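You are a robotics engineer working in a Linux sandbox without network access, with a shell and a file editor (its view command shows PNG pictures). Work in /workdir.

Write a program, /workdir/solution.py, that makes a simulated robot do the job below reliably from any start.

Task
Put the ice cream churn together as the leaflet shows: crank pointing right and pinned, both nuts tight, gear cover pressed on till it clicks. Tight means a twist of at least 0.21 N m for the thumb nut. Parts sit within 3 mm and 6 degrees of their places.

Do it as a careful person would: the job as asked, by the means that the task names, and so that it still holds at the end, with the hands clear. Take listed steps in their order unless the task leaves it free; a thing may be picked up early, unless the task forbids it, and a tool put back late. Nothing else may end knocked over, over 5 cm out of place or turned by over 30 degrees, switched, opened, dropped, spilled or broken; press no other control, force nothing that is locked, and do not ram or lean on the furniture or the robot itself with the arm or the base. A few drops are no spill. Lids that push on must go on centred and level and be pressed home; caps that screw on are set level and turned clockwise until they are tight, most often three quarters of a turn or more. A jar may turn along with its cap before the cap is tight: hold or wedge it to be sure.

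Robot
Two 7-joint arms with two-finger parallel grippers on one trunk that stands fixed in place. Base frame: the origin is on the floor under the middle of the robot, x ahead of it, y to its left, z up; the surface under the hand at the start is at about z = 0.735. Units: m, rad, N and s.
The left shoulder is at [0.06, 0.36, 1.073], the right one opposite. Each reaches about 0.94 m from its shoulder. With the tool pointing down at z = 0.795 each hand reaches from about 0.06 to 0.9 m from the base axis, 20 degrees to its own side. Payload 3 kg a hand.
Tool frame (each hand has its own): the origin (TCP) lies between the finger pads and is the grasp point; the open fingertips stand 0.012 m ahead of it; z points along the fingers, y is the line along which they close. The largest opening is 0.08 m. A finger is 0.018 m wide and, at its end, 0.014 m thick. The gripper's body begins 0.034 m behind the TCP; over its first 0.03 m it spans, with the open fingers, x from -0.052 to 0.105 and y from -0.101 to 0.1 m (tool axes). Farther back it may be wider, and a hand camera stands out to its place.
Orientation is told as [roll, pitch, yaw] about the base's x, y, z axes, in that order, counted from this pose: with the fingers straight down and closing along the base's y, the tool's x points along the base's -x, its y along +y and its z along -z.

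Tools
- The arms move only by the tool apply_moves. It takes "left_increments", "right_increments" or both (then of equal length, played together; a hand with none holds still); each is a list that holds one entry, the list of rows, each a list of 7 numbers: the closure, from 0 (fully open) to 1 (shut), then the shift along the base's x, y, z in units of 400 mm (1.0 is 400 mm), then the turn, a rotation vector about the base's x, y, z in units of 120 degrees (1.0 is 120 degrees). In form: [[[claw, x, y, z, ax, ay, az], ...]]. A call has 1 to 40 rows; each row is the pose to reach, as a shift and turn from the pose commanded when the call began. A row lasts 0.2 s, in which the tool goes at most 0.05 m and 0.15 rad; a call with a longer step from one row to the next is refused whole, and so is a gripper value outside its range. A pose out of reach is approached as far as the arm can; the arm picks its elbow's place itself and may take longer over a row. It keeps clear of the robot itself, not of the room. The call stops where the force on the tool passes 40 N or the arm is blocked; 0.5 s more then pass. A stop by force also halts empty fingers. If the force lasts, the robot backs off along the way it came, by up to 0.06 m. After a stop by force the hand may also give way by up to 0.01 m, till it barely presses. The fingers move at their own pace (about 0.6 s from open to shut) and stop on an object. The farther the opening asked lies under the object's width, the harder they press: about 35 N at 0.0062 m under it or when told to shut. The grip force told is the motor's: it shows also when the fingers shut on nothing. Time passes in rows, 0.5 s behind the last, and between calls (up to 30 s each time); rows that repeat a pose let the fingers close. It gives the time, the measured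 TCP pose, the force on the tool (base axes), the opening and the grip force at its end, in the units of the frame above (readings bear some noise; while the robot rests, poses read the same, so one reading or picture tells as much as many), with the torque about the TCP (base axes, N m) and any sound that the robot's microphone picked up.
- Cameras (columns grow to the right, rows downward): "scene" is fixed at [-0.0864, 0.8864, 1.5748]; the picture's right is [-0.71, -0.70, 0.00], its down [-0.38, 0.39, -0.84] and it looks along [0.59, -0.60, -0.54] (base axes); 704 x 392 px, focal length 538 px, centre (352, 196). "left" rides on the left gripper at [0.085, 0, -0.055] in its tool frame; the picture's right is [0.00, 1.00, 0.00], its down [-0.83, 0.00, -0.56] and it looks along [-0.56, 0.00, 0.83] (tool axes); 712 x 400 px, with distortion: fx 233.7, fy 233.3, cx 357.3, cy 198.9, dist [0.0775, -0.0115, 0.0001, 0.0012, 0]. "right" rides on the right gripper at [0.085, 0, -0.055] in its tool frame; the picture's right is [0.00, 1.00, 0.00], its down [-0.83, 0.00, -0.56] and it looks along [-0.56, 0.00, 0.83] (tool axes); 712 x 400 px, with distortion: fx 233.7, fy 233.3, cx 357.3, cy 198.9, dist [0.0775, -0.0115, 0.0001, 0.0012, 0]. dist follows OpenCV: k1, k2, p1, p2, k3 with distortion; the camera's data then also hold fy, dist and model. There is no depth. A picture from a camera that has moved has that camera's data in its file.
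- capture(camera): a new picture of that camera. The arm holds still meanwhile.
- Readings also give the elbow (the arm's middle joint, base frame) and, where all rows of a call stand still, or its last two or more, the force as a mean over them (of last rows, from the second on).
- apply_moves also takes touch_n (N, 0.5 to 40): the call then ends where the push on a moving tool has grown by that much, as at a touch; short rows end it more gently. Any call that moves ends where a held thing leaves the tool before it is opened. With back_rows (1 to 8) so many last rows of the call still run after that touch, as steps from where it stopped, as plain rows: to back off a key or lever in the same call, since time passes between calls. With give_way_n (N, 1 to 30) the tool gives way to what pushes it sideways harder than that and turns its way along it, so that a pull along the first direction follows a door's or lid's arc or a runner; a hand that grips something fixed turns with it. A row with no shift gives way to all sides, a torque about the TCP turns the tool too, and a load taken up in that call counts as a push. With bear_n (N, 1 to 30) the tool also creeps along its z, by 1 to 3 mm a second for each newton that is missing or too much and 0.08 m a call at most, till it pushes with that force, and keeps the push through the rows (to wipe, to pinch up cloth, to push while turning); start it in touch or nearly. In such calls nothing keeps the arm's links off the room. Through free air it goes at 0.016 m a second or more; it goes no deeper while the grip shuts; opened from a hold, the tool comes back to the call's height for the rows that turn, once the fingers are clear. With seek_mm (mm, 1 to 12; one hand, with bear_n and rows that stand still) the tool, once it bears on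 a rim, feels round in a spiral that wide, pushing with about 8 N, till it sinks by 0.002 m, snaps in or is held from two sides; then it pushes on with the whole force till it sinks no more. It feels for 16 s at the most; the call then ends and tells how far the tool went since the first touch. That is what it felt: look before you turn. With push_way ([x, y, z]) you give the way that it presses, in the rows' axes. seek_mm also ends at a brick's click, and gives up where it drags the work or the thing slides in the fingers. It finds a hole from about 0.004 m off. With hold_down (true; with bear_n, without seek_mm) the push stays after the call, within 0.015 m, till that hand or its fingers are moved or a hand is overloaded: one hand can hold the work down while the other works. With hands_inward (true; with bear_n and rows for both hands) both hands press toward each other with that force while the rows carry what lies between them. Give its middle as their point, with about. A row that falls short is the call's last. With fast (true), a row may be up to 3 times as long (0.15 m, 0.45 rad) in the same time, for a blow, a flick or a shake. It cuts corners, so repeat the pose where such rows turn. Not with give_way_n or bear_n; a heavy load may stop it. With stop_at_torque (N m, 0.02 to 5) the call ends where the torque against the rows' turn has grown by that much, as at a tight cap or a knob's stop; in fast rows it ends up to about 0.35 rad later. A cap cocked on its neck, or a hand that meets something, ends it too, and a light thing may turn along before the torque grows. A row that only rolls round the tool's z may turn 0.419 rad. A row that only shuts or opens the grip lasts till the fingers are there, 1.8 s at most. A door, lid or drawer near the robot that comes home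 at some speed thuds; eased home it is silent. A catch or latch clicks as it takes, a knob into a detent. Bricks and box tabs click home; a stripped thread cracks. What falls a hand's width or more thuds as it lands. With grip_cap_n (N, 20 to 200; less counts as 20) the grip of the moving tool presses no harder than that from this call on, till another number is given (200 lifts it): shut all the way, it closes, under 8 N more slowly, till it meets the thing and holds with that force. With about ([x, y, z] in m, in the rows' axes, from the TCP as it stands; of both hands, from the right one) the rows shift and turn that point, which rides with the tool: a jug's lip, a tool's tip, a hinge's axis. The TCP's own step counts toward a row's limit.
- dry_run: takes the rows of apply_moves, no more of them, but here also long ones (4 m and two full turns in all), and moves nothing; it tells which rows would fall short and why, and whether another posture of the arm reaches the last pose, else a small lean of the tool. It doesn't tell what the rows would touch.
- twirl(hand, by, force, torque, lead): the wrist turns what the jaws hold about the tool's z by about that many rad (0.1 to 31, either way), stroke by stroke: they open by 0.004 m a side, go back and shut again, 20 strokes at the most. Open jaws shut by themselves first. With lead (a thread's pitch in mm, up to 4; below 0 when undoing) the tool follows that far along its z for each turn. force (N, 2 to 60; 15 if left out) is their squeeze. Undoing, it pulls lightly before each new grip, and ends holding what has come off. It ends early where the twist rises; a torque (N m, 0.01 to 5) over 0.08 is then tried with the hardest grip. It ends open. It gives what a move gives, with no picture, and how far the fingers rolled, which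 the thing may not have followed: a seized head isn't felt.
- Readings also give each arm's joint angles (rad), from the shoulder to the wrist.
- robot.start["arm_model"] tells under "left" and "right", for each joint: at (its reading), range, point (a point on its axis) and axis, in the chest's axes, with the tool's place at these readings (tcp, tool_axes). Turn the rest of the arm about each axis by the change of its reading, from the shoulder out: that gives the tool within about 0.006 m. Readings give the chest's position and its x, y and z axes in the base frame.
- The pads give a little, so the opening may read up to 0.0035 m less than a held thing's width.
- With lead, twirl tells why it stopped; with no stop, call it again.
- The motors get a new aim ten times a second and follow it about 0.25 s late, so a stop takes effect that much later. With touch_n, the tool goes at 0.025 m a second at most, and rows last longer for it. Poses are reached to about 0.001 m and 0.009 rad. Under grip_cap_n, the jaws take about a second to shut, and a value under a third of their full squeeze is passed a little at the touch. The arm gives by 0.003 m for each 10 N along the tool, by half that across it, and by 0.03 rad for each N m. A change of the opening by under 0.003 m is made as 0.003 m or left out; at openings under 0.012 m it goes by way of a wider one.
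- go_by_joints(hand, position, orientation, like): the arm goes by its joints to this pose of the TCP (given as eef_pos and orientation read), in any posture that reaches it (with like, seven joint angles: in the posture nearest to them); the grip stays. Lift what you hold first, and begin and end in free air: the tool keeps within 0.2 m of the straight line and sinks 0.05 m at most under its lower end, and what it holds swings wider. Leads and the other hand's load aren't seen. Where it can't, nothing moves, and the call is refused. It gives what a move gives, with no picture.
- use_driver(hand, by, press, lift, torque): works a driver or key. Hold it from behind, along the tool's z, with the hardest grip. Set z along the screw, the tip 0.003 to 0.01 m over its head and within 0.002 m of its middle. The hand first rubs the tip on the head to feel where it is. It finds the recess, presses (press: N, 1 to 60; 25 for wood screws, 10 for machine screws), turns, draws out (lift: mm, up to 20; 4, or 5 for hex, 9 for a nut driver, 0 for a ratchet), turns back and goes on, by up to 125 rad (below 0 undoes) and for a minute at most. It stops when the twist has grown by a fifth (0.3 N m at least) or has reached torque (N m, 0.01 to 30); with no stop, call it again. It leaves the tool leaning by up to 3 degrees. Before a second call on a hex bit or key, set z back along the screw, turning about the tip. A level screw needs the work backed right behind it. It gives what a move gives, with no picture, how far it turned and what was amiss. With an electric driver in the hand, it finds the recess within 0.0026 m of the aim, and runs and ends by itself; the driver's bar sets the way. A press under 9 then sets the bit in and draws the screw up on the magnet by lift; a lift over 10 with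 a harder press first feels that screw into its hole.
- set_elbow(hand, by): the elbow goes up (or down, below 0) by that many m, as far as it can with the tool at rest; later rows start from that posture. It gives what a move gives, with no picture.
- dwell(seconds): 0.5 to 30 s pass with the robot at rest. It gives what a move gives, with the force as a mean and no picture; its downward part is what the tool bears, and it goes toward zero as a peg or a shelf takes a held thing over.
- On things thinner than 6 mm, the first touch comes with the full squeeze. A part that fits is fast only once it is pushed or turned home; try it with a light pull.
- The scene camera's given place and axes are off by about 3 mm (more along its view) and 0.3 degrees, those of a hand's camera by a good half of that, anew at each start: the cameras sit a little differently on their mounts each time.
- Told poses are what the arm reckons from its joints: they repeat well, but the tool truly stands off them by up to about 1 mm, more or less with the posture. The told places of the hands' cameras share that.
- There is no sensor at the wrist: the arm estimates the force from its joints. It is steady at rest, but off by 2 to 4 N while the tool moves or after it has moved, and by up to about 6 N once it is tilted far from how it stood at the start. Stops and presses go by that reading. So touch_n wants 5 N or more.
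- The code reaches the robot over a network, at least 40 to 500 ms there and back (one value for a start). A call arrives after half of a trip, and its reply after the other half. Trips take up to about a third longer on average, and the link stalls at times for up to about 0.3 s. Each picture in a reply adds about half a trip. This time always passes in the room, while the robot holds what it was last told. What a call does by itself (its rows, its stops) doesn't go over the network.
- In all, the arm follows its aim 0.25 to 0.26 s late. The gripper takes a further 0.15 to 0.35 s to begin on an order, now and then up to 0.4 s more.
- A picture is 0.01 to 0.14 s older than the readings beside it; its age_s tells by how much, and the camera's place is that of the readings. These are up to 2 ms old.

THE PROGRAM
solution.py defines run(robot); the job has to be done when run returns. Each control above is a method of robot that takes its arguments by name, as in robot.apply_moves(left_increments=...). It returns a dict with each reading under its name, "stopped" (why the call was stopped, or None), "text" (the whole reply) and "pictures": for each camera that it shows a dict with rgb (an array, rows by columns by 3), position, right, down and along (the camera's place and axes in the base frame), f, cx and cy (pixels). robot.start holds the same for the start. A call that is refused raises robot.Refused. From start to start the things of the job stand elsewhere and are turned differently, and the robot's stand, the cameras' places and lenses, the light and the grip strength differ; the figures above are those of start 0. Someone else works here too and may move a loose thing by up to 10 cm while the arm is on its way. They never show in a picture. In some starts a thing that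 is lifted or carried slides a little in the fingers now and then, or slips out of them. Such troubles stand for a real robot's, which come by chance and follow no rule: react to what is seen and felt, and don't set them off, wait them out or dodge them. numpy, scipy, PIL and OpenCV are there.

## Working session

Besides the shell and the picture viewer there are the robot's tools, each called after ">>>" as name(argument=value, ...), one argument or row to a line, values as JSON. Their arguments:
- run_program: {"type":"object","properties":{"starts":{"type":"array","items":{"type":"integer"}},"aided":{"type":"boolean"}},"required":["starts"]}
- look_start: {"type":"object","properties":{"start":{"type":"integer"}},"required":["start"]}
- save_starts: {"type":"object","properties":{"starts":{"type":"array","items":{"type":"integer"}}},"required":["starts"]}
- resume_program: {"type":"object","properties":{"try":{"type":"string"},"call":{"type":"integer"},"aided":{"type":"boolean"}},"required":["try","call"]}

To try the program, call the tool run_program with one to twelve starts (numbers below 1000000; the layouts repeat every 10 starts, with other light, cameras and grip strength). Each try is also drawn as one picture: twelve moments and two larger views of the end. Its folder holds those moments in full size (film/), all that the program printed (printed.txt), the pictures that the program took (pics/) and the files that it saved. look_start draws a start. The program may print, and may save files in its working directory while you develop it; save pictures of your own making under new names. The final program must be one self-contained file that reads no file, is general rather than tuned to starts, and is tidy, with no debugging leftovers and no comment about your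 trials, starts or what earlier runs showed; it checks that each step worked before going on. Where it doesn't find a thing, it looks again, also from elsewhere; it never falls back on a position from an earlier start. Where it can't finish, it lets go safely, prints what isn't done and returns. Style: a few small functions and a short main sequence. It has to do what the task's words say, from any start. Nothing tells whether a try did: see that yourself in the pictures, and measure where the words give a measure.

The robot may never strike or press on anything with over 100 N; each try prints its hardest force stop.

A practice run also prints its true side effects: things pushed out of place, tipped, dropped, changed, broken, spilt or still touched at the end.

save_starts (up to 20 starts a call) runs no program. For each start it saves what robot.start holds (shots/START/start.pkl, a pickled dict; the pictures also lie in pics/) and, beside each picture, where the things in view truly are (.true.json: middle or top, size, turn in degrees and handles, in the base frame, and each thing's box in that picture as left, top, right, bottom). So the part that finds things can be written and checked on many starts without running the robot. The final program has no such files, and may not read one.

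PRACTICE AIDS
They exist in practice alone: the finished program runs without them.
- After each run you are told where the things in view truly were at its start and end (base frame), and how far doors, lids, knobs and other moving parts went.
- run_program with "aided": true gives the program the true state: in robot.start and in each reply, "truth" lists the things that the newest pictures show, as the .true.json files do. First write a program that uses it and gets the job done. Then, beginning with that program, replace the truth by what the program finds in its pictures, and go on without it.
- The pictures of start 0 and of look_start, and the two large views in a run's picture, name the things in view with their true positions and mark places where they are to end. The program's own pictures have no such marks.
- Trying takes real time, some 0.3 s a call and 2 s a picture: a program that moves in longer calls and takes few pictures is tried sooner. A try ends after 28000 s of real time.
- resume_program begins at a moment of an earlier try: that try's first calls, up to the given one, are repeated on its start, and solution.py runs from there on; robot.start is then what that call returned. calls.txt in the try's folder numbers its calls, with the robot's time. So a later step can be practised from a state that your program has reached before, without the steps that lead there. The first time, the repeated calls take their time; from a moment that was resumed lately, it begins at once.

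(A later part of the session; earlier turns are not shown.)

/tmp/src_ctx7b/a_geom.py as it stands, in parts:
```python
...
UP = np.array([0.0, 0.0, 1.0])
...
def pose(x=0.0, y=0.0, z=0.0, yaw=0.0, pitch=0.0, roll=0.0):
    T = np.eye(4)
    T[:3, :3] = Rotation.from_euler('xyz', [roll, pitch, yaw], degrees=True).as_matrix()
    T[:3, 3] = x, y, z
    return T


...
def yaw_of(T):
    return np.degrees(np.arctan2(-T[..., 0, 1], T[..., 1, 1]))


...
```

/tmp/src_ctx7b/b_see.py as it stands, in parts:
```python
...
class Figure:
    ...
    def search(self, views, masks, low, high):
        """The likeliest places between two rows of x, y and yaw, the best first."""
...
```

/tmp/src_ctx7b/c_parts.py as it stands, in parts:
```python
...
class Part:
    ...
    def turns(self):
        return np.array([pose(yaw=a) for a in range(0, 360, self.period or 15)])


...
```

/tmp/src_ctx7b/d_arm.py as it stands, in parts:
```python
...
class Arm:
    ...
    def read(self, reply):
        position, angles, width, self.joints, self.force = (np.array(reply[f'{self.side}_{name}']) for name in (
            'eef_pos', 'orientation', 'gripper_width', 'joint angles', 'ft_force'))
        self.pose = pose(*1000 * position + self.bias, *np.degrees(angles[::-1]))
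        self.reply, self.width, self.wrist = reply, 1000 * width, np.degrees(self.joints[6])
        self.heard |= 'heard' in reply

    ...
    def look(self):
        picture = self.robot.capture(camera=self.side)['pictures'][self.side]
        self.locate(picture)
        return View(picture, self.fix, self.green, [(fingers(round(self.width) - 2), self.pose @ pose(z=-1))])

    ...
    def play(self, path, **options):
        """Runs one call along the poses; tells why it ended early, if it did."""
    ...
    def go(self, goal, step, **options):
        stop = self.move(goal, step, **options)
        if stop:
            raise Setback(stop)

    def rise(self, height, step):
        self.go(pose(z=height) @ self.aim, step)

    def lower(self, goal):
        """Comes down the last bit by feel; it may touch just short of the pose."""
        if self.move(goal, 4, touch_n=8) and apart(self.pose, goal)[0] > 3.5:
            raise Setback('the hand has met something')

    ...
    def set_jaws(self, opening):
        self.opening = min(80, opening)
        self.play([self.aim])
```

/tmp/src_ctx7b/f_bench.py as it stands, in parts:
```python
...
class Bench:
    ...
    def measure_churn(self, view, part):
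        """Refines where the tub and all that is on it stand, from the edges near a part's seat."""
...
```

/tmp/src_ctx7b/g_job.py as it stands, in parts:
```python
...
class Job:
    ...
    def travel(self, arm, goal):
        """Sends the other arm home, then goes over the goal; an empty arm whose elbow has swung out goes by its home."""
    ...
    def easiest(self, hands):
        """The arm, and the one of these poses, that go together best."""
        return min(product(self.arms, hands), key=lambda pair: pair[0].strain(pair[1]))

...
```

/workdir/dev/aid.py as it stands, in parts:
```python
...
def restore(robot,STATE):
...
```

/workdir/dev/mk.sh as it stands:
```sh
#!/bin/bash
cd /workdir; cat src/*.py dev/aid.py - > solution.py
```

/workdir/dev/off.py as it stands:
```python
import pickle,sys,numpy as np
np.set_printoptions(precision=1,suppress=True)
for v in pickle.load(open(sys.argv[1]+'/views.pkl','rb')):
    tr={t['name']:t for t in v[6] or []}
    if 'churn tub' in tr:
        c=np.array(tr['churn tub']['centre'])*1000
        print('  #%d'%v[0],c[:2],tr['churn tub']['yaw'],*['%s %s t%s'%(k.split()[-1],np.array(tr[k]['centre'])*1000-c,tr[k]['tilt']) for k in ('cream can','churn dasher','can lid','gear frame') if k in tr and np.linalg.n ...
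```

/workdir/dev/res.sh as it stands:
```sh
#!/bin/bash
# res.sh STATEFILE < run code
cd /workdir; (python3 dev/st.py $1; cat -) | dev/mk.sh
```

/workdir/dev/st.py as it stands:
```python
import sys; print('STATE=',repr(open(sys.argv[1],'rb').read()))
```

>>> run_program(
  starts=[20,21,23,24,26,27],
  aided=true,
)

```text
start 20: the program ran to its end; ended at 1235 s after 364 calls; force stops 0; side effects: none; picture: runs/043_start20/film.png
truly, at the start (base frame, m): churn tub middle [0.758, 0.097, 0.809], turned -91.0 degrees; cream can middle [0.848, 0.311, 0.784], turned -89.0 degrees; churn dasher middle [0.842, 0.416, 0.799], turned -92.0 degrees; can lid middle [0.733, 0.288, 0.746], turned -98.0 degrees; freezer pack middle [0.764, 0.411, 0.79], turned -91.0 degrees; freezer pack middle [0.691, 0.479, 0.79], turned -79.0 degrees; gear frame middle [0.888, -0.18, 0.745], turned -83.0 degrees; drive gear middle [0.749, -0.131, 0.748], turned -114.0 degrees; churn crank middle [0.679, -0.13, 0.747], turned -90.0 degrees; crank pin middle [0.625, -0.065, 0.753], turned -90.0 degrees; thumb nut middle [0.584, 0.264, 0.744], turned -58.0 degrees; thumb nut middle [0.608, 0.167, 0.744], turned -79.0 degrees; gear cover middle [0.714, -0.258, 0.747], turned -123.0 degrees
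truly, at the end (base frame, m): churn tub middle [0.723, 0.09, 0.809], turned -88.0 degrees; cream can middle [0.724, 0.09, 0.798], turned -101.0 degrees; churn dasher middle [0.724, 0.09, 0.817], turned -88.0 degrees; can lid middle [0.724, 0.09, 0.851], turned -62.0 degrees; freezer pack middle [0.673, 0.087, 0.804], turned 92.0 degrees; freezer pack middle [0.773, 0.091, 0.804], turned -86.0 degrees; gear frame middle [0.692, 0.089, 0.873], turned -88.0 degrees; drive gear middle [0.724, 0.09, 0.884], turned -178.0 degrees; churn crank middle [0.623, 0.052, 0.873], turned -88.0 degrees; crank pin middle [0.627, 0.087, 0.88], turned -112.0 degrees; thumb nut middle [0.726, -0.007, 0.88], turned -103.0 degrees; thumb nut middle [0.719, 0.187, 0.88], turned -88.0 degrees; gear cover middle [0.723, 0.09, 0.892], turned -88.0 degrees
gear: the gear is not where it was

start 21: the program ran to its end; ended at 1234 s after 406 calls; force stops 0; side effects: none; picture: runs/043_start21/film.png
truly, at the start (base frame, m): churn tub middle [0.803, 0.095, 0.809], turned -94.0 degrees; cream can middle [0.873, 0.312, 0.784], turned -98.0 degrees; churn dasher middle [0.848, 0.432, 0.799], turned -117.0 degrees; can lid middle [0.719, 0.303, 0.746], turned -73.0 degrees; freezer pack middle [0.723, 0.439, 0.79], turned -95.0 degrees; freezer pack middle [0.605, 0.427, 0.79], turned -92.0 degrees; gear frame middle [0.873, -0.204, 0.745], turned -87.0 degrees; drive gear middle [0.719, -0.26, 0.748], turned -81.0 degrees; churn crank middle [0.719, -0.149, 0.747], turned -70.0 degrees; crank pin middle [0.625, -0.065, 0.753], turned -90.0 degrees; thumb nut middle [0.62, 0.324, 0.744], turned -102.0 degrees; thumb nut middle [0.588, 0.141, 0.744], turned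 -73.0 degrees; gear cover middle [0.652, -0.286, 0.747], turned -57.0 degrees
truly, at the end (base frame, m): churn tub middle [0.727, 0.08, 0.809], turned -93.0 degrees; cream can middle [0.728, 0.079, 0.798], turned -124.0 degrees; churn dasher middle [0.727, 0.081, 0.817], turned -93.0 degrees; can lid middle [0.727, 0.08, 0.851], turned -50.0 degrees; freezer pack middle [0.677, 0.083, 0.804], turned 87.0 degrees; freezer pack middle [0.778, 0.078, 0.804], turned -93.0 degrees; gear frame middle [0.695, 0.082, 0.873], turned -93.0 degrees; drive gear middle [0.727, 0.081, 0.884], turned -93.0 degrees; churn crank middle [0.623, 0.051, 0.873], turned -93.0 degrees; crank pin middle [0.63, 0.085, 0.88], turned -122.0 degrees; thumb nut middle [0.733, 0.177, 0.88], turned -127.0 degrees; thumb nut middle [0.722, -0.017, 0.88], turned -108.0 degrees; gear cover middle [0.727, 0.08, 0.892], turned -18.0 degrees
dasher: something has been moved
gear: the gear is not where it was

start 23: the program ran to its end; ended at 1354 s after 388 calls; force stops 0; side effects: none; picture: runs/043_start23/film.png
truly, at the start (base frame, m): churn tub middle [0.811, 0.107, 0.809], turned -87.0 degrees; cream can middle [0.849, 0.307, 0.784], turned -103.0 degrees; churn dasher middle [0.838, 0.414, 0.799], turned -94.0 degrees; can lid middle [0.733, 0.304, 0.746], turned -111.0 degrees; freezer pack middle [0.752, 0.45, 0.79], turned -101.0 degrees; freezer pack middle [0.608, 0.426, 0.79], turned -87.0 degrees; gear frame middle [0.894, -0.142, 0.745], turned -85.0 degrees; drive gear middle [0.707, -0.264, 0.748], turned -77.0 degrees; churn crank middle [0.723, -0.138, 0.747], turned -108.0 degrees; crank pin middle [0.625, -0.065, 0.753], turned -90.0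 degrees; thumb nut middle [0.574, 0.191, 0.744], turned -96.0 degrees; thumb nut middle [0.68, 0.179, 0.744], turned -118.0 degrees; gear cover middle [0.6, -0.22, 0.747], turned -59.0 degrees
truly, at the end (base frame, m): churn tub middle [0.728, 0.08, 0.809], turned -93.0 degrees; cream can middle [0.727, 0.081, 0.798], turned -115.0 degrees; churn dasher middle [0.728, 0.081, 0.817], turned -93.0 degrees; can lid middle [0.728, 0.081, 0.851], turned -75.0 degrees; freezer pack middle [0.679, 0.082, 0.804], turned 87.0 degrees; freezer pack middle [0.776, 0.076, 0.804], turned -94.0 degrees; gear frame middle [0.697, 0.083, 0.873], turned -93.0 degrees; drive gear middle [0.728, 0.08, 0.884], turned -94.0 degrees; churn crank middle [0.624, 0.052, 0.873], turned -93.0 degrees; crank pin middle [0.631, 0.087, 0.88], turned -114.0 degrees; thumb nut middle [0.733, 0.177, 0.88], turned -109.0 degrees; thumb nut middle [0.722, -0.017, 0.88], turned -168.0 degrees; gear cover middle [0.728, 0.081, 0.892], turned -26.0 degrees

start 24: the program ran to its end; ended at 1092 s after 349 calls; force stops 0; side effects: none; picture: runs/043_start24/film.png
truly, at the start (base frame, m): churn tub middle [0.759, 0.11, 0.809], turned -93.0 degrees; cream can middle [0.874, 0.291, 0.784], turned -111.0 degrees; churn dasher middle [0.864, 0.406, 0.799], turned -97.0 degrees; can lid middle [0.723, 0.325, 0.746], turned -97.0 degrees; freezer pack middle [0.745, 0.451, 0.79], turned -94.0 degrees; freezer pack middle [0.641, 0.463, 0.79], turned -65.0 degrees; gear frame middle [0.86, -0.161, 0.745], turned -103.0 degrees; drive gear middle [0.706, -0.281, 0.748], turned -108.0 degrees; churn crank middle [0.621, -0.136, 0.747], turned -88.0 degrees; crank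 pin middle [0.625, -0.065, 0.753], turned -90.0 degrees; thumb nut middle [0.603, 0.309, 0.744], turned -89.0 degrees; thumb nut middle [0.602, 0.237, 0.744], turned -81.0 degrees; gear cover middle [0.62, -0.256, 0.747], turned -70.0 degrees
truly, at the end (base frame, m): churn tub middle [0.725, 0.085, 0.809], turned -90.0 degrees; cream can middle [0.725, 0.084, 0.798], turned -124.0 degrees; churn dasher middle [0.725, 0.085, 0.817], turned -90.0 degrees; can lid middle [0.725, 0.084, 0.851], turned 166.0 degrees; freezer pack middle [0.675, 0.085, 0.804], turned 89.0 degrees; freezer pack middle [0.775, 0.085, 0.804], turned -90.0 degrees; gear frame middle [0.694, 0.085, 0.873], turned -90.0 degrees; drive gear middle [0.725, 0.085, 0.884], turned -90.0 degrees; churn crank middle [0.623, 0.05, 0.873], turned -90.0 degrees; crank pin middle [0.629, 0.086, 0.88], turned -125.0 degrees; thumb nut middle [0.725, -0.012, 0.88], turned -133.0 degrees; thumb nut middle [0.725, 0.182, 0.88], turned -107.0 degrees; gear cover middle [0.726, 0.085, 0.892], turned -55.0 degrees

start 26: the program ran to its end; ended at 1078 s after 390 calls; force stops 0; side effects: none; picture: runs/043_start26/film.png
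truly, at the start (base frame, m): churn tub middle [0.794, 0.099, 0.809], turned -77.0 degrees; cream can middle [0.848, 0.31, 0.784], turned -78.0 degrees; churn dasher middle [0.852, 0.445, 0.799], turned -87.0 degrees; can lid middle [0.741, 0.308, 0.746], turned -86.0 degrees; freezer pack middle [0.732, 0.433, 0.79], turned -92.0 degrees; freezer pack middle [0.626, 0.418, 0.79], turned -97.0 degrees; gear frame middle [0.864, -0.181, 0.745], turned -88.0 degrees; drive gear middle [0.737, -0.299, 0.748], turned -65.0 degrees; churn crank middle [0.716, -0.099, 0.747], turned -93.0 degrees; crank pin middle [0.625, -0.065, 0.753], turned -90.0 degrees; thumb nut middle [0.578, 0.266, 0.744], turned -108.0 degrees; thumb nut middle [0.602, 0.158, 0.744], turned -118.0 degrees; gear cover middle [0.613, -0.209, 0.747], turned -77.0 degrees
truly, at the end (base frame, m): churn tub middle [0.725, 0.082, 0.809], turned -90.0 degrees; cream can middle [0.726, 0.082, 0.798], turned -121.0 degrees; churn dasher middle [0.726, 0.082, 0.817], turned -90.0 degrees; can lid middle [0.725, 0.082, 0.851], turned -76.0 degrees; freezer pack middle [0.674, 0.081, 0.804], turned 90.0 degrees; freezer pack middle [0.775, 0.082, 0.804], turned -90.0 degrees; gear frame middle [0.694, 0.082, 0.873], turned -90.0 degrees; drive gear middle [0.725, 0.082, 0.884], turned 0.0 degrees; churn crank middle [0.623, 0.047, 0.873], turned -90.0 degrees; crank pin middle [0.628, 0.082, 0.88], turned -105.0 degrees; thumb nut middle [0.725, -0.015, 0.88], turned -139.0 degrees; thumb nut middle [0.725, 0.179, 0.88], turned -113.0 degrees; gear cover middle [0.725, 0.082, 0.892], turned -61.0 degrees
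lid: the lid is not in the grip
gear: the gear is not where it was

start 27: the program ran to its end; ended at 1063 s after 376 calls; force stops 0; side effects: none; picture: runs/043_start27/film.png
truly, at the start (base frame, m): churn tub middle [0.791, 0.083, 0.809], turned -93.0 degrees; cream can middle [0.879, 0.286, 0.784], turned -102.0 degrees; churn dasher middle [0.865, 0.417, 0.799], turned -107.0 degrees; can lid middle [0.74, 0.284, 0.746], turned -113.0 degrees; freezer pack middle [0.742, 0.455, 0.79], turned -108.0 degrees; freezer pack middle [0.638, 0.457, 0.79], turned -103.0 degrees; gear frame middle [0.866, -0.203, 0.745], turned -87.0 degrees; drive gear middle [0.704, -0.244, 0.748], turned -90.0 degrees; churn crank middle [0.688, -0.158, 0.747], turned -86.0 degrees; crank pin middle [0.625, -0.065, 0.753], turned -90.0 degrees; thumb nut middle [0.649, 0.335, 0.744], turned -91.0 degrees; thumb nut middle [0.66, 0.155, 0.744], turned -56.0 degrees; gear cover middle [0.608, -0.281, 0.747], turned -97.0 degrees
truly, at the end (base frame, m): churn tub middle [0.724, 0.086, 0.809], turned -87.0 degrees; cream can middle [0.724, 0.086, 0.798], turned -140.0 degrees; churn dasher middle [0.723, 0.086, 0.817], turned -87.0 degrees; can lid middle [0.724, 0.086, 0.851], turned -29.0 degrees; freezer pack middle [0.675, 0.085, 0.804], turned 93.0 degrees; freezer pack middle [0.774, 0.089, 0.804], turned -88.0 degrees; gear frame middle [0.693, 0.085, 0.873], turned -88.0 degrees; drive gear middle [0.723, 0.086, 0.884], turned -87.0 degrees; churn crank middle [0.623, 0.048, 0.873], turned -88.0 degrees; crank pin middle [0.627, 0.083, 0.88], turned -98.0 degrees; thumb nut middle [0.729, -0.011, 0.88], turned -137.0 degrees; thumb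 nut middle [0.72, 0.183, 0.88], turned -37.0 degrees; gear cover middle [0.724, 0.087, 0.892], turned -67.0 degrees
```

```bash
cd /workdir; cat > dev/near.py <<'EOF'
import glob,re,sys,numpy as np
for pre in sys.argv[1:]:
  for d in sorted(glob.glob('/workdir/runs/%s*'%pre)):
    L=open(d+'/log.txt').read().split('\n'); out=[]; n={}
    for l in L:
        m=re.search(r'held (\w+) q(\S+)',l)
        if m: n.setdefault(m.group(1),[]).append(float(m.group(2)))
        if re.search('RECOVER|SHOVE|PUT DOWN|LEAN|CHECK|LOST',l): out.append(l[:110])
    print(d[14:],'tries:',' '.join('%s%d(%.2f)'%(k,len(v),min(v)) for k,v in n.items()))
    print('   low q:',[ (m.group(1),m.group(2),m.group(3)) for l in L for m in [re.search(r'(#\d+) +meas (\w+) q(\S+)',l)] if m and float(m.group(3))<0.48])
    print('   twirls:',' '.join(('T' if 'twist' in l else '')+re.search(r"rolled': ([-\d]+)",l).group(1) if 'rolled' in l else '|' for l in L if 'rolled' in l or '===== nut' in l))
    print('   in frame',[l.split('in frame')[1] for l in L if 'in frame' in l])
    for o in out: print('     ',o)
EOF
python3 dev/near.py 043; sed -n '/===== lid/,/===== pack/p' runs/043_start26/log.txt | cut -c1-170
```

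```text
043_start20 tries: can1(0.67) dasher1(0.77) lid1(0.66) pack2(0.60) frame1(0.56) nut2(0.64) gear1(0.56) cover1(0.45) crank1(0.57) pin1(0.53)
   low q: [('#342', 'pin', '0.47'), ('#345', 'pin', '0.41')]
   twirls: | 19 19 15 T6 | 17 17 T8
   in frame [' (0.1 0.1 0.0 -0.0 -0.4 -0.0)']
      #274 RECOVER the gear is not where it was
043_start21 tries: can1(0.64) dasher1(0.71) lid1(0.59) pack2(0.56) frame5(0.61) nut2(0.53) gear1(0.67) cover1(0.43) crank1(0.54) pin1(0.56)
   low q: []
   twirls: | 19 19 T5 | 17 17 T3
   in frame [' (-0.2 1.1 -0.8 0.1 -1.4 -0.3)']
      #59 CHECK lost ['dasher']
      #59 RECOVER something has been moved
      #319 RECOVER the gear is not where it was
043_start23 tries: can1(0.68) dasher1(0.74) lid1(0.63) pack2(0.58) frame1(0.63) nut2(0.63) gear1(0.59) cover1(0.45) crank1(0.47) pin1(0.55)
   low q: []
   twirls: | 19 19 15 19 | 17 17 17 14
   in frame [' (-0.0 0.8 -0.1 -0.1 -1.1 0.0)']
      #20 PUT DOWN nut (675.0 550.0 750.0) tilt 0
043_start24 tries: can1(0.58) dasher1(0.67) lid1(0.57) pack2(0.55) frame1(0.72) nut2(0.53) gear1(0.72) cover1(0.42) crank1(0.56) pin1(0.62)
   low q: []
   twirls: | 19 19 T5 | 17 17 T9
   in frame [' (0.1 0.7 -0.4 0.4 -0.6 -0.2)']
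043_start26 tries: can1(0.57) dasher1(0.63) lid1(0.51) pack2(0.55) frame1(0.67) nut2(0.56) gear1(0.67) cover1(0.58) crank1(0.50) pin1(0.71)
   low q: []
   twirls: | 19 19 T6 | 17 17 T3
   in frame [' (0.1 -0.0 -0.2 0.0 -0.7 0.1)']
      #84 RECOVER the lid is not in the grip
      #302 RECOVER the gear is not where it was
043_start27 tries: can1(0.62) dasher1(0.69) lid1(0.61) pack2(0.56) frame1(0.69) nut2(0.60) gear1(0.65) cover1(0.53) crank1(0.54) pin1(0.67)
   low q: [('#331', 'cover', '0.47')]
   twirls: | 19 19 T11 | 17 17 T6
   in frame [' (0.1 0.4 -0.6 -0.2 -0.4 -0.2)']
      #20 PUT DOWN nut (600.0 225.0 750.0) tilt 0
#75 ===== lid t=187 cpu 54
#75 take lid left (741.5 307.6 759.0 -119.0 0.0 0.0) -> (725.7 82.3 864.0 -30.0 0.0 0.0) cpu 54
#78   meas lid q0.73 d (0.2 -0.1 0.0 -0.0) true-est (-0.3 0.2 -0.0) yaw 0 tilt 0/0
#81   meas lid q0.67 d (0.1 -0.4 0.0 -0.0) true-est (-0.4 -0.2 -0.0) yaw 0 tilt 0/0
#84    pinch w0.0 (741.4 308.1 758.5 -118.7 0.4 0.1) F (1.4 -2.0 0.9) true-est (-0.4 0.2 1.0) yaw -1 tilt 0/0
#84 RECOVER the lid is not in the grip
#95 find lid wide (687.7 261.5 746.0) yaw 177 tilt 0 
#107 find lid near (686.7 261.7 746.0) yaw 71 tilt 0 true-est (0.3 -0.7 -0.0) yaw 0 tilt 0/0
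#107 take lid left (686.7 261.7 759.0 -33.9 0.0 0.0) -> (725.7 82.3 864.0 -30.0 0.0 0.0) cpu 59
#110   meas lid q0.70 d (-0.3 0.0 0.0 -0.0) true-est (0.4 -0.4 -0.0) yaw 0 tilt 0/0
#113   meas lid q0.60 d (0.1 0.3 0.0 -0.0) true-est (0.6 -0.6 -0.0) yaw 0 tilt 0/0
#117   took w24.7
#121   held lid q0.51 d (-0.5 -0.0 -0.5 0.0 0.1 0.0) true-est (0.4 -0.3 0.8) yaw 0 tilt 0/0
#121   churn d (-0.3 -0.1 0.0) true-est (-0.4 -0.2 -0.2) yaw -0
#124   in lid (0.1 -0.9 -0.5 -0.1 0.3 -0.2)
#128   meas lid q0.70 d (0.5 0.1 -0.0 0.0) true-est (0.0 -0.2 -0.0) yaw 0 tilt 0/0
#128 ===== pack t=286 cpu 61
```

```bash
cd /workdir; sed -n '/===== frame/,/===== nut/p' runs/043_start21/log.txt | cut -c1-170; python3 dev/off.py runs/043_start21 | sed -n '/#1[6-9]\|#2[0-4]/p' | cut -c1-150 | head -20; sed -n '/===== nut/,/===== gear/p' runs/043_start23/log.txt | grep -E "rolled|meas nut" | cut -c1-170; grep -n twirl runs/043_start23/calls.txt | cut -c1-200; sed -n 1,5p runs/043_start23/calls.txt | cut -c1-200
```

```text
#166 ===== frame t=401 cpu 76
#171   churn d (-0.1 0.5 -0.0) true-est (0.8 0.1 -0.2) yaw 0
#173    pinch w8.6 (726.8 78.8 876.6 -3.2 -0.2 -0.0) F (0.6 -1.1 1.0) true-est (0.8 -0.3 1.0) yaw 1 tilt 0/0
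#179   churn d (-0.1 -0.1 0.2) true-est (0.9 0.2 -0.2) yaw 0
#181    pinch w6.6 (726.5 79.6 877.4 -93.3 -0.3 0.1) F (1.4 -0.2 0.2) true-est (0.9 -0.2 1.0) yaw 1 tilt 0/0
#183 take frame right (865.2 -204.7 753.9 2.5 -12.0 0.0) -> (688.7 81.6 881.8 -3.2 -12.0 0.0) cpu 82
#187   meas frame q0.83 d (0.0 0.2 0.0 -0.1) true-est (-1.2 0.1 -0.3) yaw 1 tilt 0/0
#190   meas frame q0.71 d (-0.1 0.2 0.0 -0.0) true-est (-1.1 -0.1 -0.3) yaw 1 tilt 0/0
#194   took w21.8
#198   held frame q0.62 d (-0.0 0.0 -1.4 0.2 0.1 0.0) true-est (-1.3 0.8 0.6) yaw 1 tilt 0/0
#198   churn d (1.5 -0.6 0.3) true-est (-0.5 0.9 -0.2) yaw -0
#200     r (689.9 80.9 884.1 -2.9 -12.5 0.2) F (1.5 -1.1 -3.1) w21.8 TOUCH 
#201   BEAR 8 moved (-1.1 0.9 -1.6)
#204   OFFSET (-0.6 -1.2 -2.4)
#204   held frame q0.61 d (0.2 -0.1 -0.2 0.1 -0.0 -0.0) true-est (-2.3 0.9 1.4) yaw 0 tilt 1/1
#204   churn d (-0.1 0.2 -0.1) true-est (-0.4 0.7 -0.2) yaw -0
#206     r (689.9 81.5 883.7 -3.0 -12.3 -0.1) F (-0.4 -0.5 -0.7) w21.8 TOUCH 
#210   held frame q0.62 d (0.1 0.0 -0.1 0.0 -0.1 -0.0) true-est (-1.8 0.2 0.7) yaw 0 tilt 1/1
#210   churn d (0.1 -0.2 0.1) true-est (-0.5 0.9 -0.2) yaw -0
#212     r (690.4 81.5 898.2 -2.0 -12.1 -0.5) F (1.9 -0.1 -1.5) w21.8 TOUCH 
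#213   BEAR 8 moved (-0.5 0.5 -7.3)
#217   held frame q0.68 d (0.3 0.2 -0.2 0.3 -0.7 -0.5) true-est (-2.9 0.6 1.6) yaw -0 tilt 0/0
#217   churn d (0.1 -0.1 -0.2) true-est (-0.5 1.0 -0.2) yaw 0
#219     r (688.6 80.9 901.5 -4.0 -11.8 0.3) F (0.7 0.0 -2.9) w21.8 TOUCH 
#220   BEAR 8 moved (-1.3 1.2 -8.3)
#221   BEAR 8 moved (0.0 0.3 -3.2)
#225   held frame q0.67 d (-0.1 -0.0 0.0 -0.0 -2.3 0.2) true-est (-2.9 0.4 0.9) yaw 1 tilt 1/1
#225   churn d (-0.1 0.3 0.2) true-est (-0.5 0.8 -0.2) yaw -0
#227     r (688.9 82.1 881.6 -2.9 -9.4 0.5) F (1.2 -1.8 -2.5) w21.8 TOUCH 
#228   in frame (-0.2 1.1 -0.8 0.1 -1.4 -0.3)
#232   OFFSET (-0.1 -1.0 -2.3)
#232   meas frame q0.59 d (-1.0 -0.7 0.0 -0.1) true-est (-1.8 0.7 -0.3) yaw -0 tilt 0/0
#232 ===== nut t=552 cpu 86
  #16 [803.  95.] -94.0
  #24 [728.  80.] -93.0
  #166 [728.  80.] -93.0 can [  0.  -1. -11.] t0 dasher [0. 0. 8.] t0 lid [ 0.  0. 42.] t0
  #171 [728.  80.] -93.0 can [  0.  -1. -11.] t0 dasher [0. 0. 8.] t0 lid [ 0.  0. 42.] t0
  #179 [728.  80.] -93.0 can [  0.  -1. -11.] t0 dasher [0. 0. 8.] t0 lid [ 0. -1. 42.] t0
  #187 [728.  80.] -93.0 can [  0.  -1. -11.] t0 dasher [-1.  0.  8.] t0 lid [-1.  0. 42.] t0
  #190 [728.  80.] -93.0 can [  0.  -1. -11.] t0 dasher [-1.  0.  8.] t0 lid [-1.  0. 42.] t0
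  #198 [728.  80.] -93.0 can [  0.  -1. -11.] t0 dasher [-1.  0.  8.] t0 lid [-1.  0. 42.] t0 frame [-32.   2. 107.] t0
  #204 [728.  80.] -93.0 can [  0.  -1. -11.] t0 dasher [-1.  0.  8.] t0 lid [-1.  0. 42.] t0 frame [-32.   0. 106.] t1
  #210 [728.  80.] -93.0 can [  0.  -1. -11.] t0 dasher [-1.  0.  8.] t0 lid [-1.  0. 42.] t0 frame [-31.   0. 106.] t1
  #217 [728.  80.] -93.0 can [  0.  -1. -11.] t0 dasher [-1.  0.  8.] t0 lid [-1.  0. 42.] t0 frame [-32.   1. 109.] t0
  #225 [728.  80.] -93.0 can [  0.  -1. -11.] t0 dasher [-1.  0.  8.] t0 lid [-1.  0. 42.] t0 frame [-32.   1. 107.] t1
  #232 [728.  80.] -93.0 can [  0.  -1. -11.] t0 dasher [-1.  0.  8.] t0 lid [-1.  0. 42.] t0 frame [-33.   2.  64.] t0
  #236 [728.  80.] -93.0 can [  0.  -1. -11.] t0 dasher [-1.  0.  8.] t0 lid [-1.  0. 42.] t0 frame [-33.   2.  64.] t0
  #239 [728.  80.] -93.0 can [  0.  -1. -11.] t0 dasher [-1.  0.  8.] t0 lid [-1.  0. 42.] t0 frame [-33.   2.  64.] t0
  #247 [728.  80.] -93.0 can [  0.  -1. -11.] t0 dasher [-1.  0.  8.] t0 lid [-1.  0. 42.] t0 frame [-33.   2.  64.] t0
#213   meas nut q0.74 d (0.0 1.1 0.0 -0.0) true-est (0.7 -0.4 -0.0) yaw 0 tilt 0/0
#216   meas nut q0.69 d (-0.0 0.0 0.0 -0.0) true-est (0.7 -0.4 -0.0) yaw 0 tilt 0/0
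#231   meas nut q0.59 d (-0.1 0.4 0.0 0.0) true-est (-0.1 -0.6 -0.5) yaw 0 tilt 0/0
#234   meas nut q0.59 d (0.0 -0.0 -0.2 0.0) true-est (-0.3 -0.8 -0.3) yaw 0 tilt 0/0
#236     l (732.7 177.0 892.1 134.0 0.2 -0.2) F (1.1 -1.5 2.9) w41.9  {'fingers rolled': 19.373, 'strokes': 7}
#240   meas nut q0.59 d (-0.0 -0.1 -0.5 -0.0) true-est (-0.8 -0.7 1.1) yaw 0 tilt 0/0
#242     l (732.7 176.9 886.3 134.2 0.3 -0.1) F (-0.1 -0.9 2.5) w41.6  {'fingers rolled': 19.373, 'strokes': 7}
#246   meas nut q0.64 d (-0.0 -0.1 -0.8 0.0) true-est (-0.5 -1.1 0.8) yaw 0 tilt 0/0
#248     l (731.3 178.0 889.9 -95.2 -0.1 0.0) F (-0.3 0.8 2.7) w43.0  {'fingers rolled': 15.027, 'strokes': 7}
#251   meas nut q0.66 d (-0.0 -0.1 -0.9 -0.0) true-est (-0.5 -1.3 0.9) yaw 0 tilt 0/0
#253     l (729.9 181.1 888.9 134.8 0.2 -0.1) F (1.3 -0.4 2.6) w43.7  {'fingers rolled': 19.373, 'strokes': 7}
#257   meas nut q0.65 d (-0.0 -0.1 -0.8 -0.0) true-est (-0.5 -1.0 0.8) yaw 0 tilt 0/0
#259   meas nut q0.73 d (0.2 -0.4 0.0 -0.0) true-est (0.8 0.2 -0.0) yaw 0 tilt 0/0
#262   meas nut q0.67 d (-0.2 0.1 0.0 -0.0) true-est (0.8 -0.0 -0.0) yaw 0 tilt 0/0
#278   meas nut q0.63 d (0.1 0.5 0.0 0.0) true-est (0.5 -1.0 -0.5) yaw 0 tilt 0/0
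#282   meas nut q0.59 d (0.1 -0.1 -0.3 0.0) true-est (0.6 -1.2 -0.2) yaw 0 tilt 0/0
#284     r (722.6 -12.9 890.9 -80.1 -0.7 -0.2) F (0.2 0.8 0.2) w41.9  {'fingers rolled': 17.628, 'strokes': 7}
#287   meas nut q0.62 d (0.0 -0.1 -0.8 -0.0) true-est (-0.2 -1.7 1.1) yaw 0 tilt 0/0
#289     r (722.2 -13.4 887.4 -80.9 0.3 0.1) F (-1.3 -1.8 -1.7) w42.6  {'fingers rolled': 17.628, 'strokes': 7}
#292   meas nut q0.61 d (0.0 -0.1 -0.6 -0.0) true-est (-0.2 -1.3 1.6) yaw 0 tilt 0/0
#294     r (721.8 -14.1 886.2 -80.7 -0.4 0.0) F (0.2 0.4 -0.9) w42.8  {'fingers rolled': 17.628, 'strokes': 7}
#297   meas nut q0.60 d (0.0 -0.1 -1.0 0.0) true-est (-0.2 -1.2 0.9) yaw 0 tilt 0/0
#299     r (722.1 -16.1 885.1 -80.9 0.7 0.0) F (0.4 0.0 -2.6) w41.6  {'fingers rolled': 14.504, 'strokes': 7}
#302   meas nut q0.64 d (0.0 -0.1 -1.0 0.0) true-est (-0.0 -2.0 1.0) yaw 0 tilt 0/0
236:236 587.0 s twirl
242:242 665.6 s twirl
248:248 747.8 s twirl
253:253 826.8 s twirl
284:284 954.8 s twirl
289:289 1027.8 s twirl
294:294 1108.2 s twirl
299:299 1183.4 s twirl
1 2.1 s apply_moves
2 4.2 s apply_moves
3 4.5 s capture
4 6.9 s apply_moves
5 7.2 s capture
```

```bash
cd /workdir; ls runs/043_start23/state_*; sed -n 1,60p dev/x1.py | head -40; bash dev/res.sh runs/043_start23/state_302.pkl <<'EOF'
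def run(robot):
    job,i=restore(robot,STATE)
    def yaw(arm,nut):
        arm.look(); ts=[t for t in LAST['truth'] if t['name']=='thumb nut']; t=min(ts,key=lambda t:np.linalg.norm(np.array(t['centre'])*1000-nut.middle)); tub=[u for u in LAST['truth'] if u['name']=='churn tub'][0]
        return t['yaw'],tub['yaw'],t['yaw']-tub['yaw']
    for nut in job.bench.parts[7:9][::-1]:
        arm,H=job.easiest(pose(*nut.pose[:3,3]+17*UP)@nut.turns()); arm.opening=43
        job.travel(arm,H); arm.go(pose(z=30)@H,8); v=arm.look(); job.bench.measure_churn(v,nut); L('yaw before',yaw(arm,nut))
        H=pose(*nut.pose[:3,3]+17*UP,yaw_of(H)); arm.lower(H)
        for cap in (20,200):
            arm.opening=0; arm.play([arm.aim]*8,grip_cap_n=cap); arm.play([arm.aim]*4)
            L('grip',cap,arm.reply[arm.side+'_grasp_force'],arm.width,'tq',arm.reply[arm.side+'_torque'],yaw(arm,nut))
            for k in range(7):
                G_=arm.aim@pose(yaw=-6); arm.play([G_]*4); L('   hand %.1f'%yaw_of(arm.pose),'tq',arm.reply[arm.side+'_torque'][2],arm.reply['stopped'])
            L('  after',yaw(arm,nut)); arm.set_jaws(43); arm.go(H,4); L('  open tq',arm.reply[arm.side+'_torque'][2],yaw(arm,nut))
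        arm.rise(30,8)
EOF
```

```text
runs/043_start23/state_0.pkl
runs/043_start23/state_10.pkl
runs/043_start23/state_104.pkl
runs/043_start23/state_125.pkl
runs/043_start23/state_147.pkl
runs/043_start23/state_170.pkl
runs/043_start23/state_209.pkl
runs/043_start23/state_257.pkl
runs/043_start23/state_302.pkl
runs/043_start23/state_322.pkl
runs/043_start23/state_343.pkl
runs/043_start23/state_364.pkl
runs/043_start23/state_39.pkl
runs/043_start23/state_51.pkl
runs/043_start23/state_60.pkl
runs/043_start23/state_82.pkl
def down(job,part,extra_=3,release=True,**kw):
    plan=job.prepare(part); arm=plan.arm
    print('==',part.name,arm.side,nums(plan.grip))
    turn=inv(part.parent.pose@part.seat)@plan.end
    sym=inv(part.pose)@plan.start
    ih=job.take(part,plan); log(arm,'took')
    seat=lambda: part.parent.pose@part.seat@turn
    ih0=ih
    view,ih=job.bring(arm,part,ih,pose(z=22)@seat()@pose(*part.entry))
    print('  in hand',nums(inv(ih0)@ih))
    s0=seat(); q=job.measure_churn([view],seat()[:3,3],130); print('  churn',nums(inv(s0)@seat()),'q %.2f'%q)
    H=seat()@inv(ih)
    if part.name=='crank':
        job.go(arm,seat()@pose(*part.entry)@inv(ih),4); log(arm,'front'); arm.look()
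        s=arm.move(seat()@pose(extra_)@inv(ih),1.5,touch_n=7)
    else:
        job.go(arm,pose(z=part.entry[2]+3)@H,4)
        s=arm.move(pose(z=12)@H,4,touch_n=6) if part.entry[2]>30 else None
        s=s or arm.move(pose(z=-extra_)@H,1.2,touch_n=6)
    log(arm,'down',s); print('  rel seat',nums(inv(seat())@arm.pose@ih))
    if release:
        job.let_go(arm,part,ih); part.mounted=True; arm.look(); true(part.name,'tub')
    return arm,ih,seat
def again(job,part,*a,**kw):
    for i in range(4):
        try: return down(job,part,*a,**kw)
        except Setback as e:
            print('SETBACK',e); job.held=None
            arm=max(job.arms,key=lambda a:apart(a.aim,a.home)[0]); arm.set_jaws(80); arm.look(); true(part.name)
            t=truths(LAST)[part.name]; part.pose=min(t,key=lambda T:apart(T,part.pose)[0])
```

>>> resume_program(
  try="043_start23",
  call=302,
  aided=true,
)

```text
start 23: the program ran to its end; ended at 1300 s after 69 calls; force stops 0; side effects: none; picture: runs/044_start23/film.png
truly, at the start (base frame, m): churn tub middle [0.811, 0.107, 0.809], turned -87.0 degrees; cream can middle [0.849, 0.307, 0.784], turned -103.0 degrees; churn dasher middle [0.838, 0.414, 0.799], turned -94.0 degrees; can lid middle [0.733, 0.304, 0.746], turned -111.0 degrees; freezer pack middle [0.752, 0.45, 0.79], turned -101.0 degrees; freezer pack middle [0.608, 0.426, 0.79], turned -87.0 degrees; gear frame middle [0.894, -0.142, 0.745], turned -85.0 degrees; drive gear middle [0.707, -0.264, 0.748], turned -77.0 degrees; churn crank middle [0.723, -0.138, 0.747], turned -108.0 degrees; crank pin middle [0.625, -0.065, 0.753], turned -90.0 degrees; thumb nut middle [0.574, 0.191, 0.744], turned -96.0 degrees; thumb nut middle [0.68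, 0.179, 0.744], turned -118.0 degrees; gear cover middle [0.6, -0.22, 0.747], turned -59.0 degrees
truly, at the end (base frame, m): churn tub middle [0.727, 0.08, 0.809], turned -93.0 degrees; cream can middle [0.727, 0.081, 0.798], turned -116.0 degrees; churn dasher middle [0.728, 0.081, 0.817], turned -93.0 degrees; can lid middle [0.728, 0.081, 0.851], turned -75.0 degrees; freezer pack middle [0.679, 0.082, 0.804], turned 87.0 degrees; freezer pack middle [0.776, 0.076, 0.804], turned -94.0 degrees; gear frame middle [0.697, 0.083, 0.873], turned -94.0 degrees; drive gear middle [0.707, -0.264, 0.748], turned -77.0 degrees; churn crank middle [0.723, -0.138, 0.747], turned -108.0 degrees; crank pin middle [0.625, -0.065, 0.753], turned -90.0 degrees; thumb nut middle [0.733, 0.177, 0.88], turned -111.0 degrees; thumb nut middle [0.722, -0.017, 0.88], turned -171.0 degrees; gear cover middle [0.6, -0.22, 0.747], turned -59.0 degrees; leaflet middle [1.101, 0.041, 0.868], turned -90.0 degrees
```

```bash
cd /workdir; ls runs | tail -20; cat runs/044_start23/log.txt | tail -60; wc -l src/*.py
```

```text
036_start5
037_start5
038_start18
038_start6
038_start7
038_start9
039_start7
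040_start18
041_start1
041_start12
041_start3
041_start5
042_start3
043_start20
043_start21
043_start23
043_start24
043_start26
043_start27
044_start23
#305   churn d (-0.7 -0.0 0.5) true-est (-1.6 -1.1 -0.2) yaw 0
#306 yaw before (-168.0, -93.0, -75.0)
#310 grip 20 19.4 26.9 tq [-0.02, 0.02, -0.17] (-168.0, -93.0, -75.0)
#311    hand 24.2 tq 0.09 None
#312    hand 18.0 tq 0.07 None
#313    hand 12.0 tq -0.13 None
#314    hand 5.8 tq -0.02 None
#315    hand -0.1 tq 0.09 None
#316    hand -5.8 tq 0.31 None
#317    hand -11.9 tq 0.1 None
#318   after (-168.0, -93.0, -75.0)
#321   open tq -0.03 (-168.0, -93.0, -75.0)
#324 grip 200 31.5 26.9 tq [-0.07, 0.2, -0.16] (-168.0, -93.0, -75.0)
#325    hand 24.0 tq 0.33 None
#326    hand 18.1 tq 0.06 None
#327    hand 11.9 tq 0.1 None
#328    hand 5.6 tq -0.14 None
#329    hand -0.4 tq -0.31 None
#330    hand -6.2 tq 0.08 None
#331    hand -12.0 tq 0.13 None
#332   after (-170.0, -93.0, -77.0)
#335   open tq -0.05 (-170.0, -93.0, -77.0)
#340   churn d (0.1 -0.9 0.1) true-est (-1.6 -0.2 -0.2) yaw 0
#341 yaw before (-109.0, -93.0, -16.0)
#345 grip 20 19.3 27.599999999999998 tq [-0.02, 0.04, 0.07] (-109.0, -93.0, -16.0)
#346    hand -21.0 tq 0.03 None
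#347    hand -27.3 tq -0.1 None
#348    hand -33.2 tq -0.09 None
#349    hand -39.0 tq 0.09 None
#350    hand -45.0 tq 0.25 None
#351    hand -51.1 tq 0.0 None
#352    hand -57.3 tq -0.13 None
#353   after (-109.0, -93.0, -16.0)
#356   open tq -0.14 (-109.0, -93.0, -16.0)
#359 grip 200 31.7 27.400000000000002 tq [-0.42, 0.21, -0.19] (-109.0, -93.0, -16.0)
#360    hand -20.6 tq -0.2 None
#361    hand -27.0 tq -0.07 None
#362    hand -33.0 tq -0.23 None
#363    hand -38.7 tq 0.16 None
#364    hand -44.5 tq 0.18 None
#365    hand -50.9 tq -0.16 None
#366    hand -56.8 tq -0.04 None
#367   after (-111.0, -93.0, -18.0)
#370   open tq -0.03 (-111.0, -93.0, -18.0)
  191 src/a_geom.py
  240 src/b_see.py
  160 src/c_parts.py
  152 src/d_arm.py
  195 src/e_plan.py
  125 src/f_bench.py
  379 src/g_job.py
 1442 total
```

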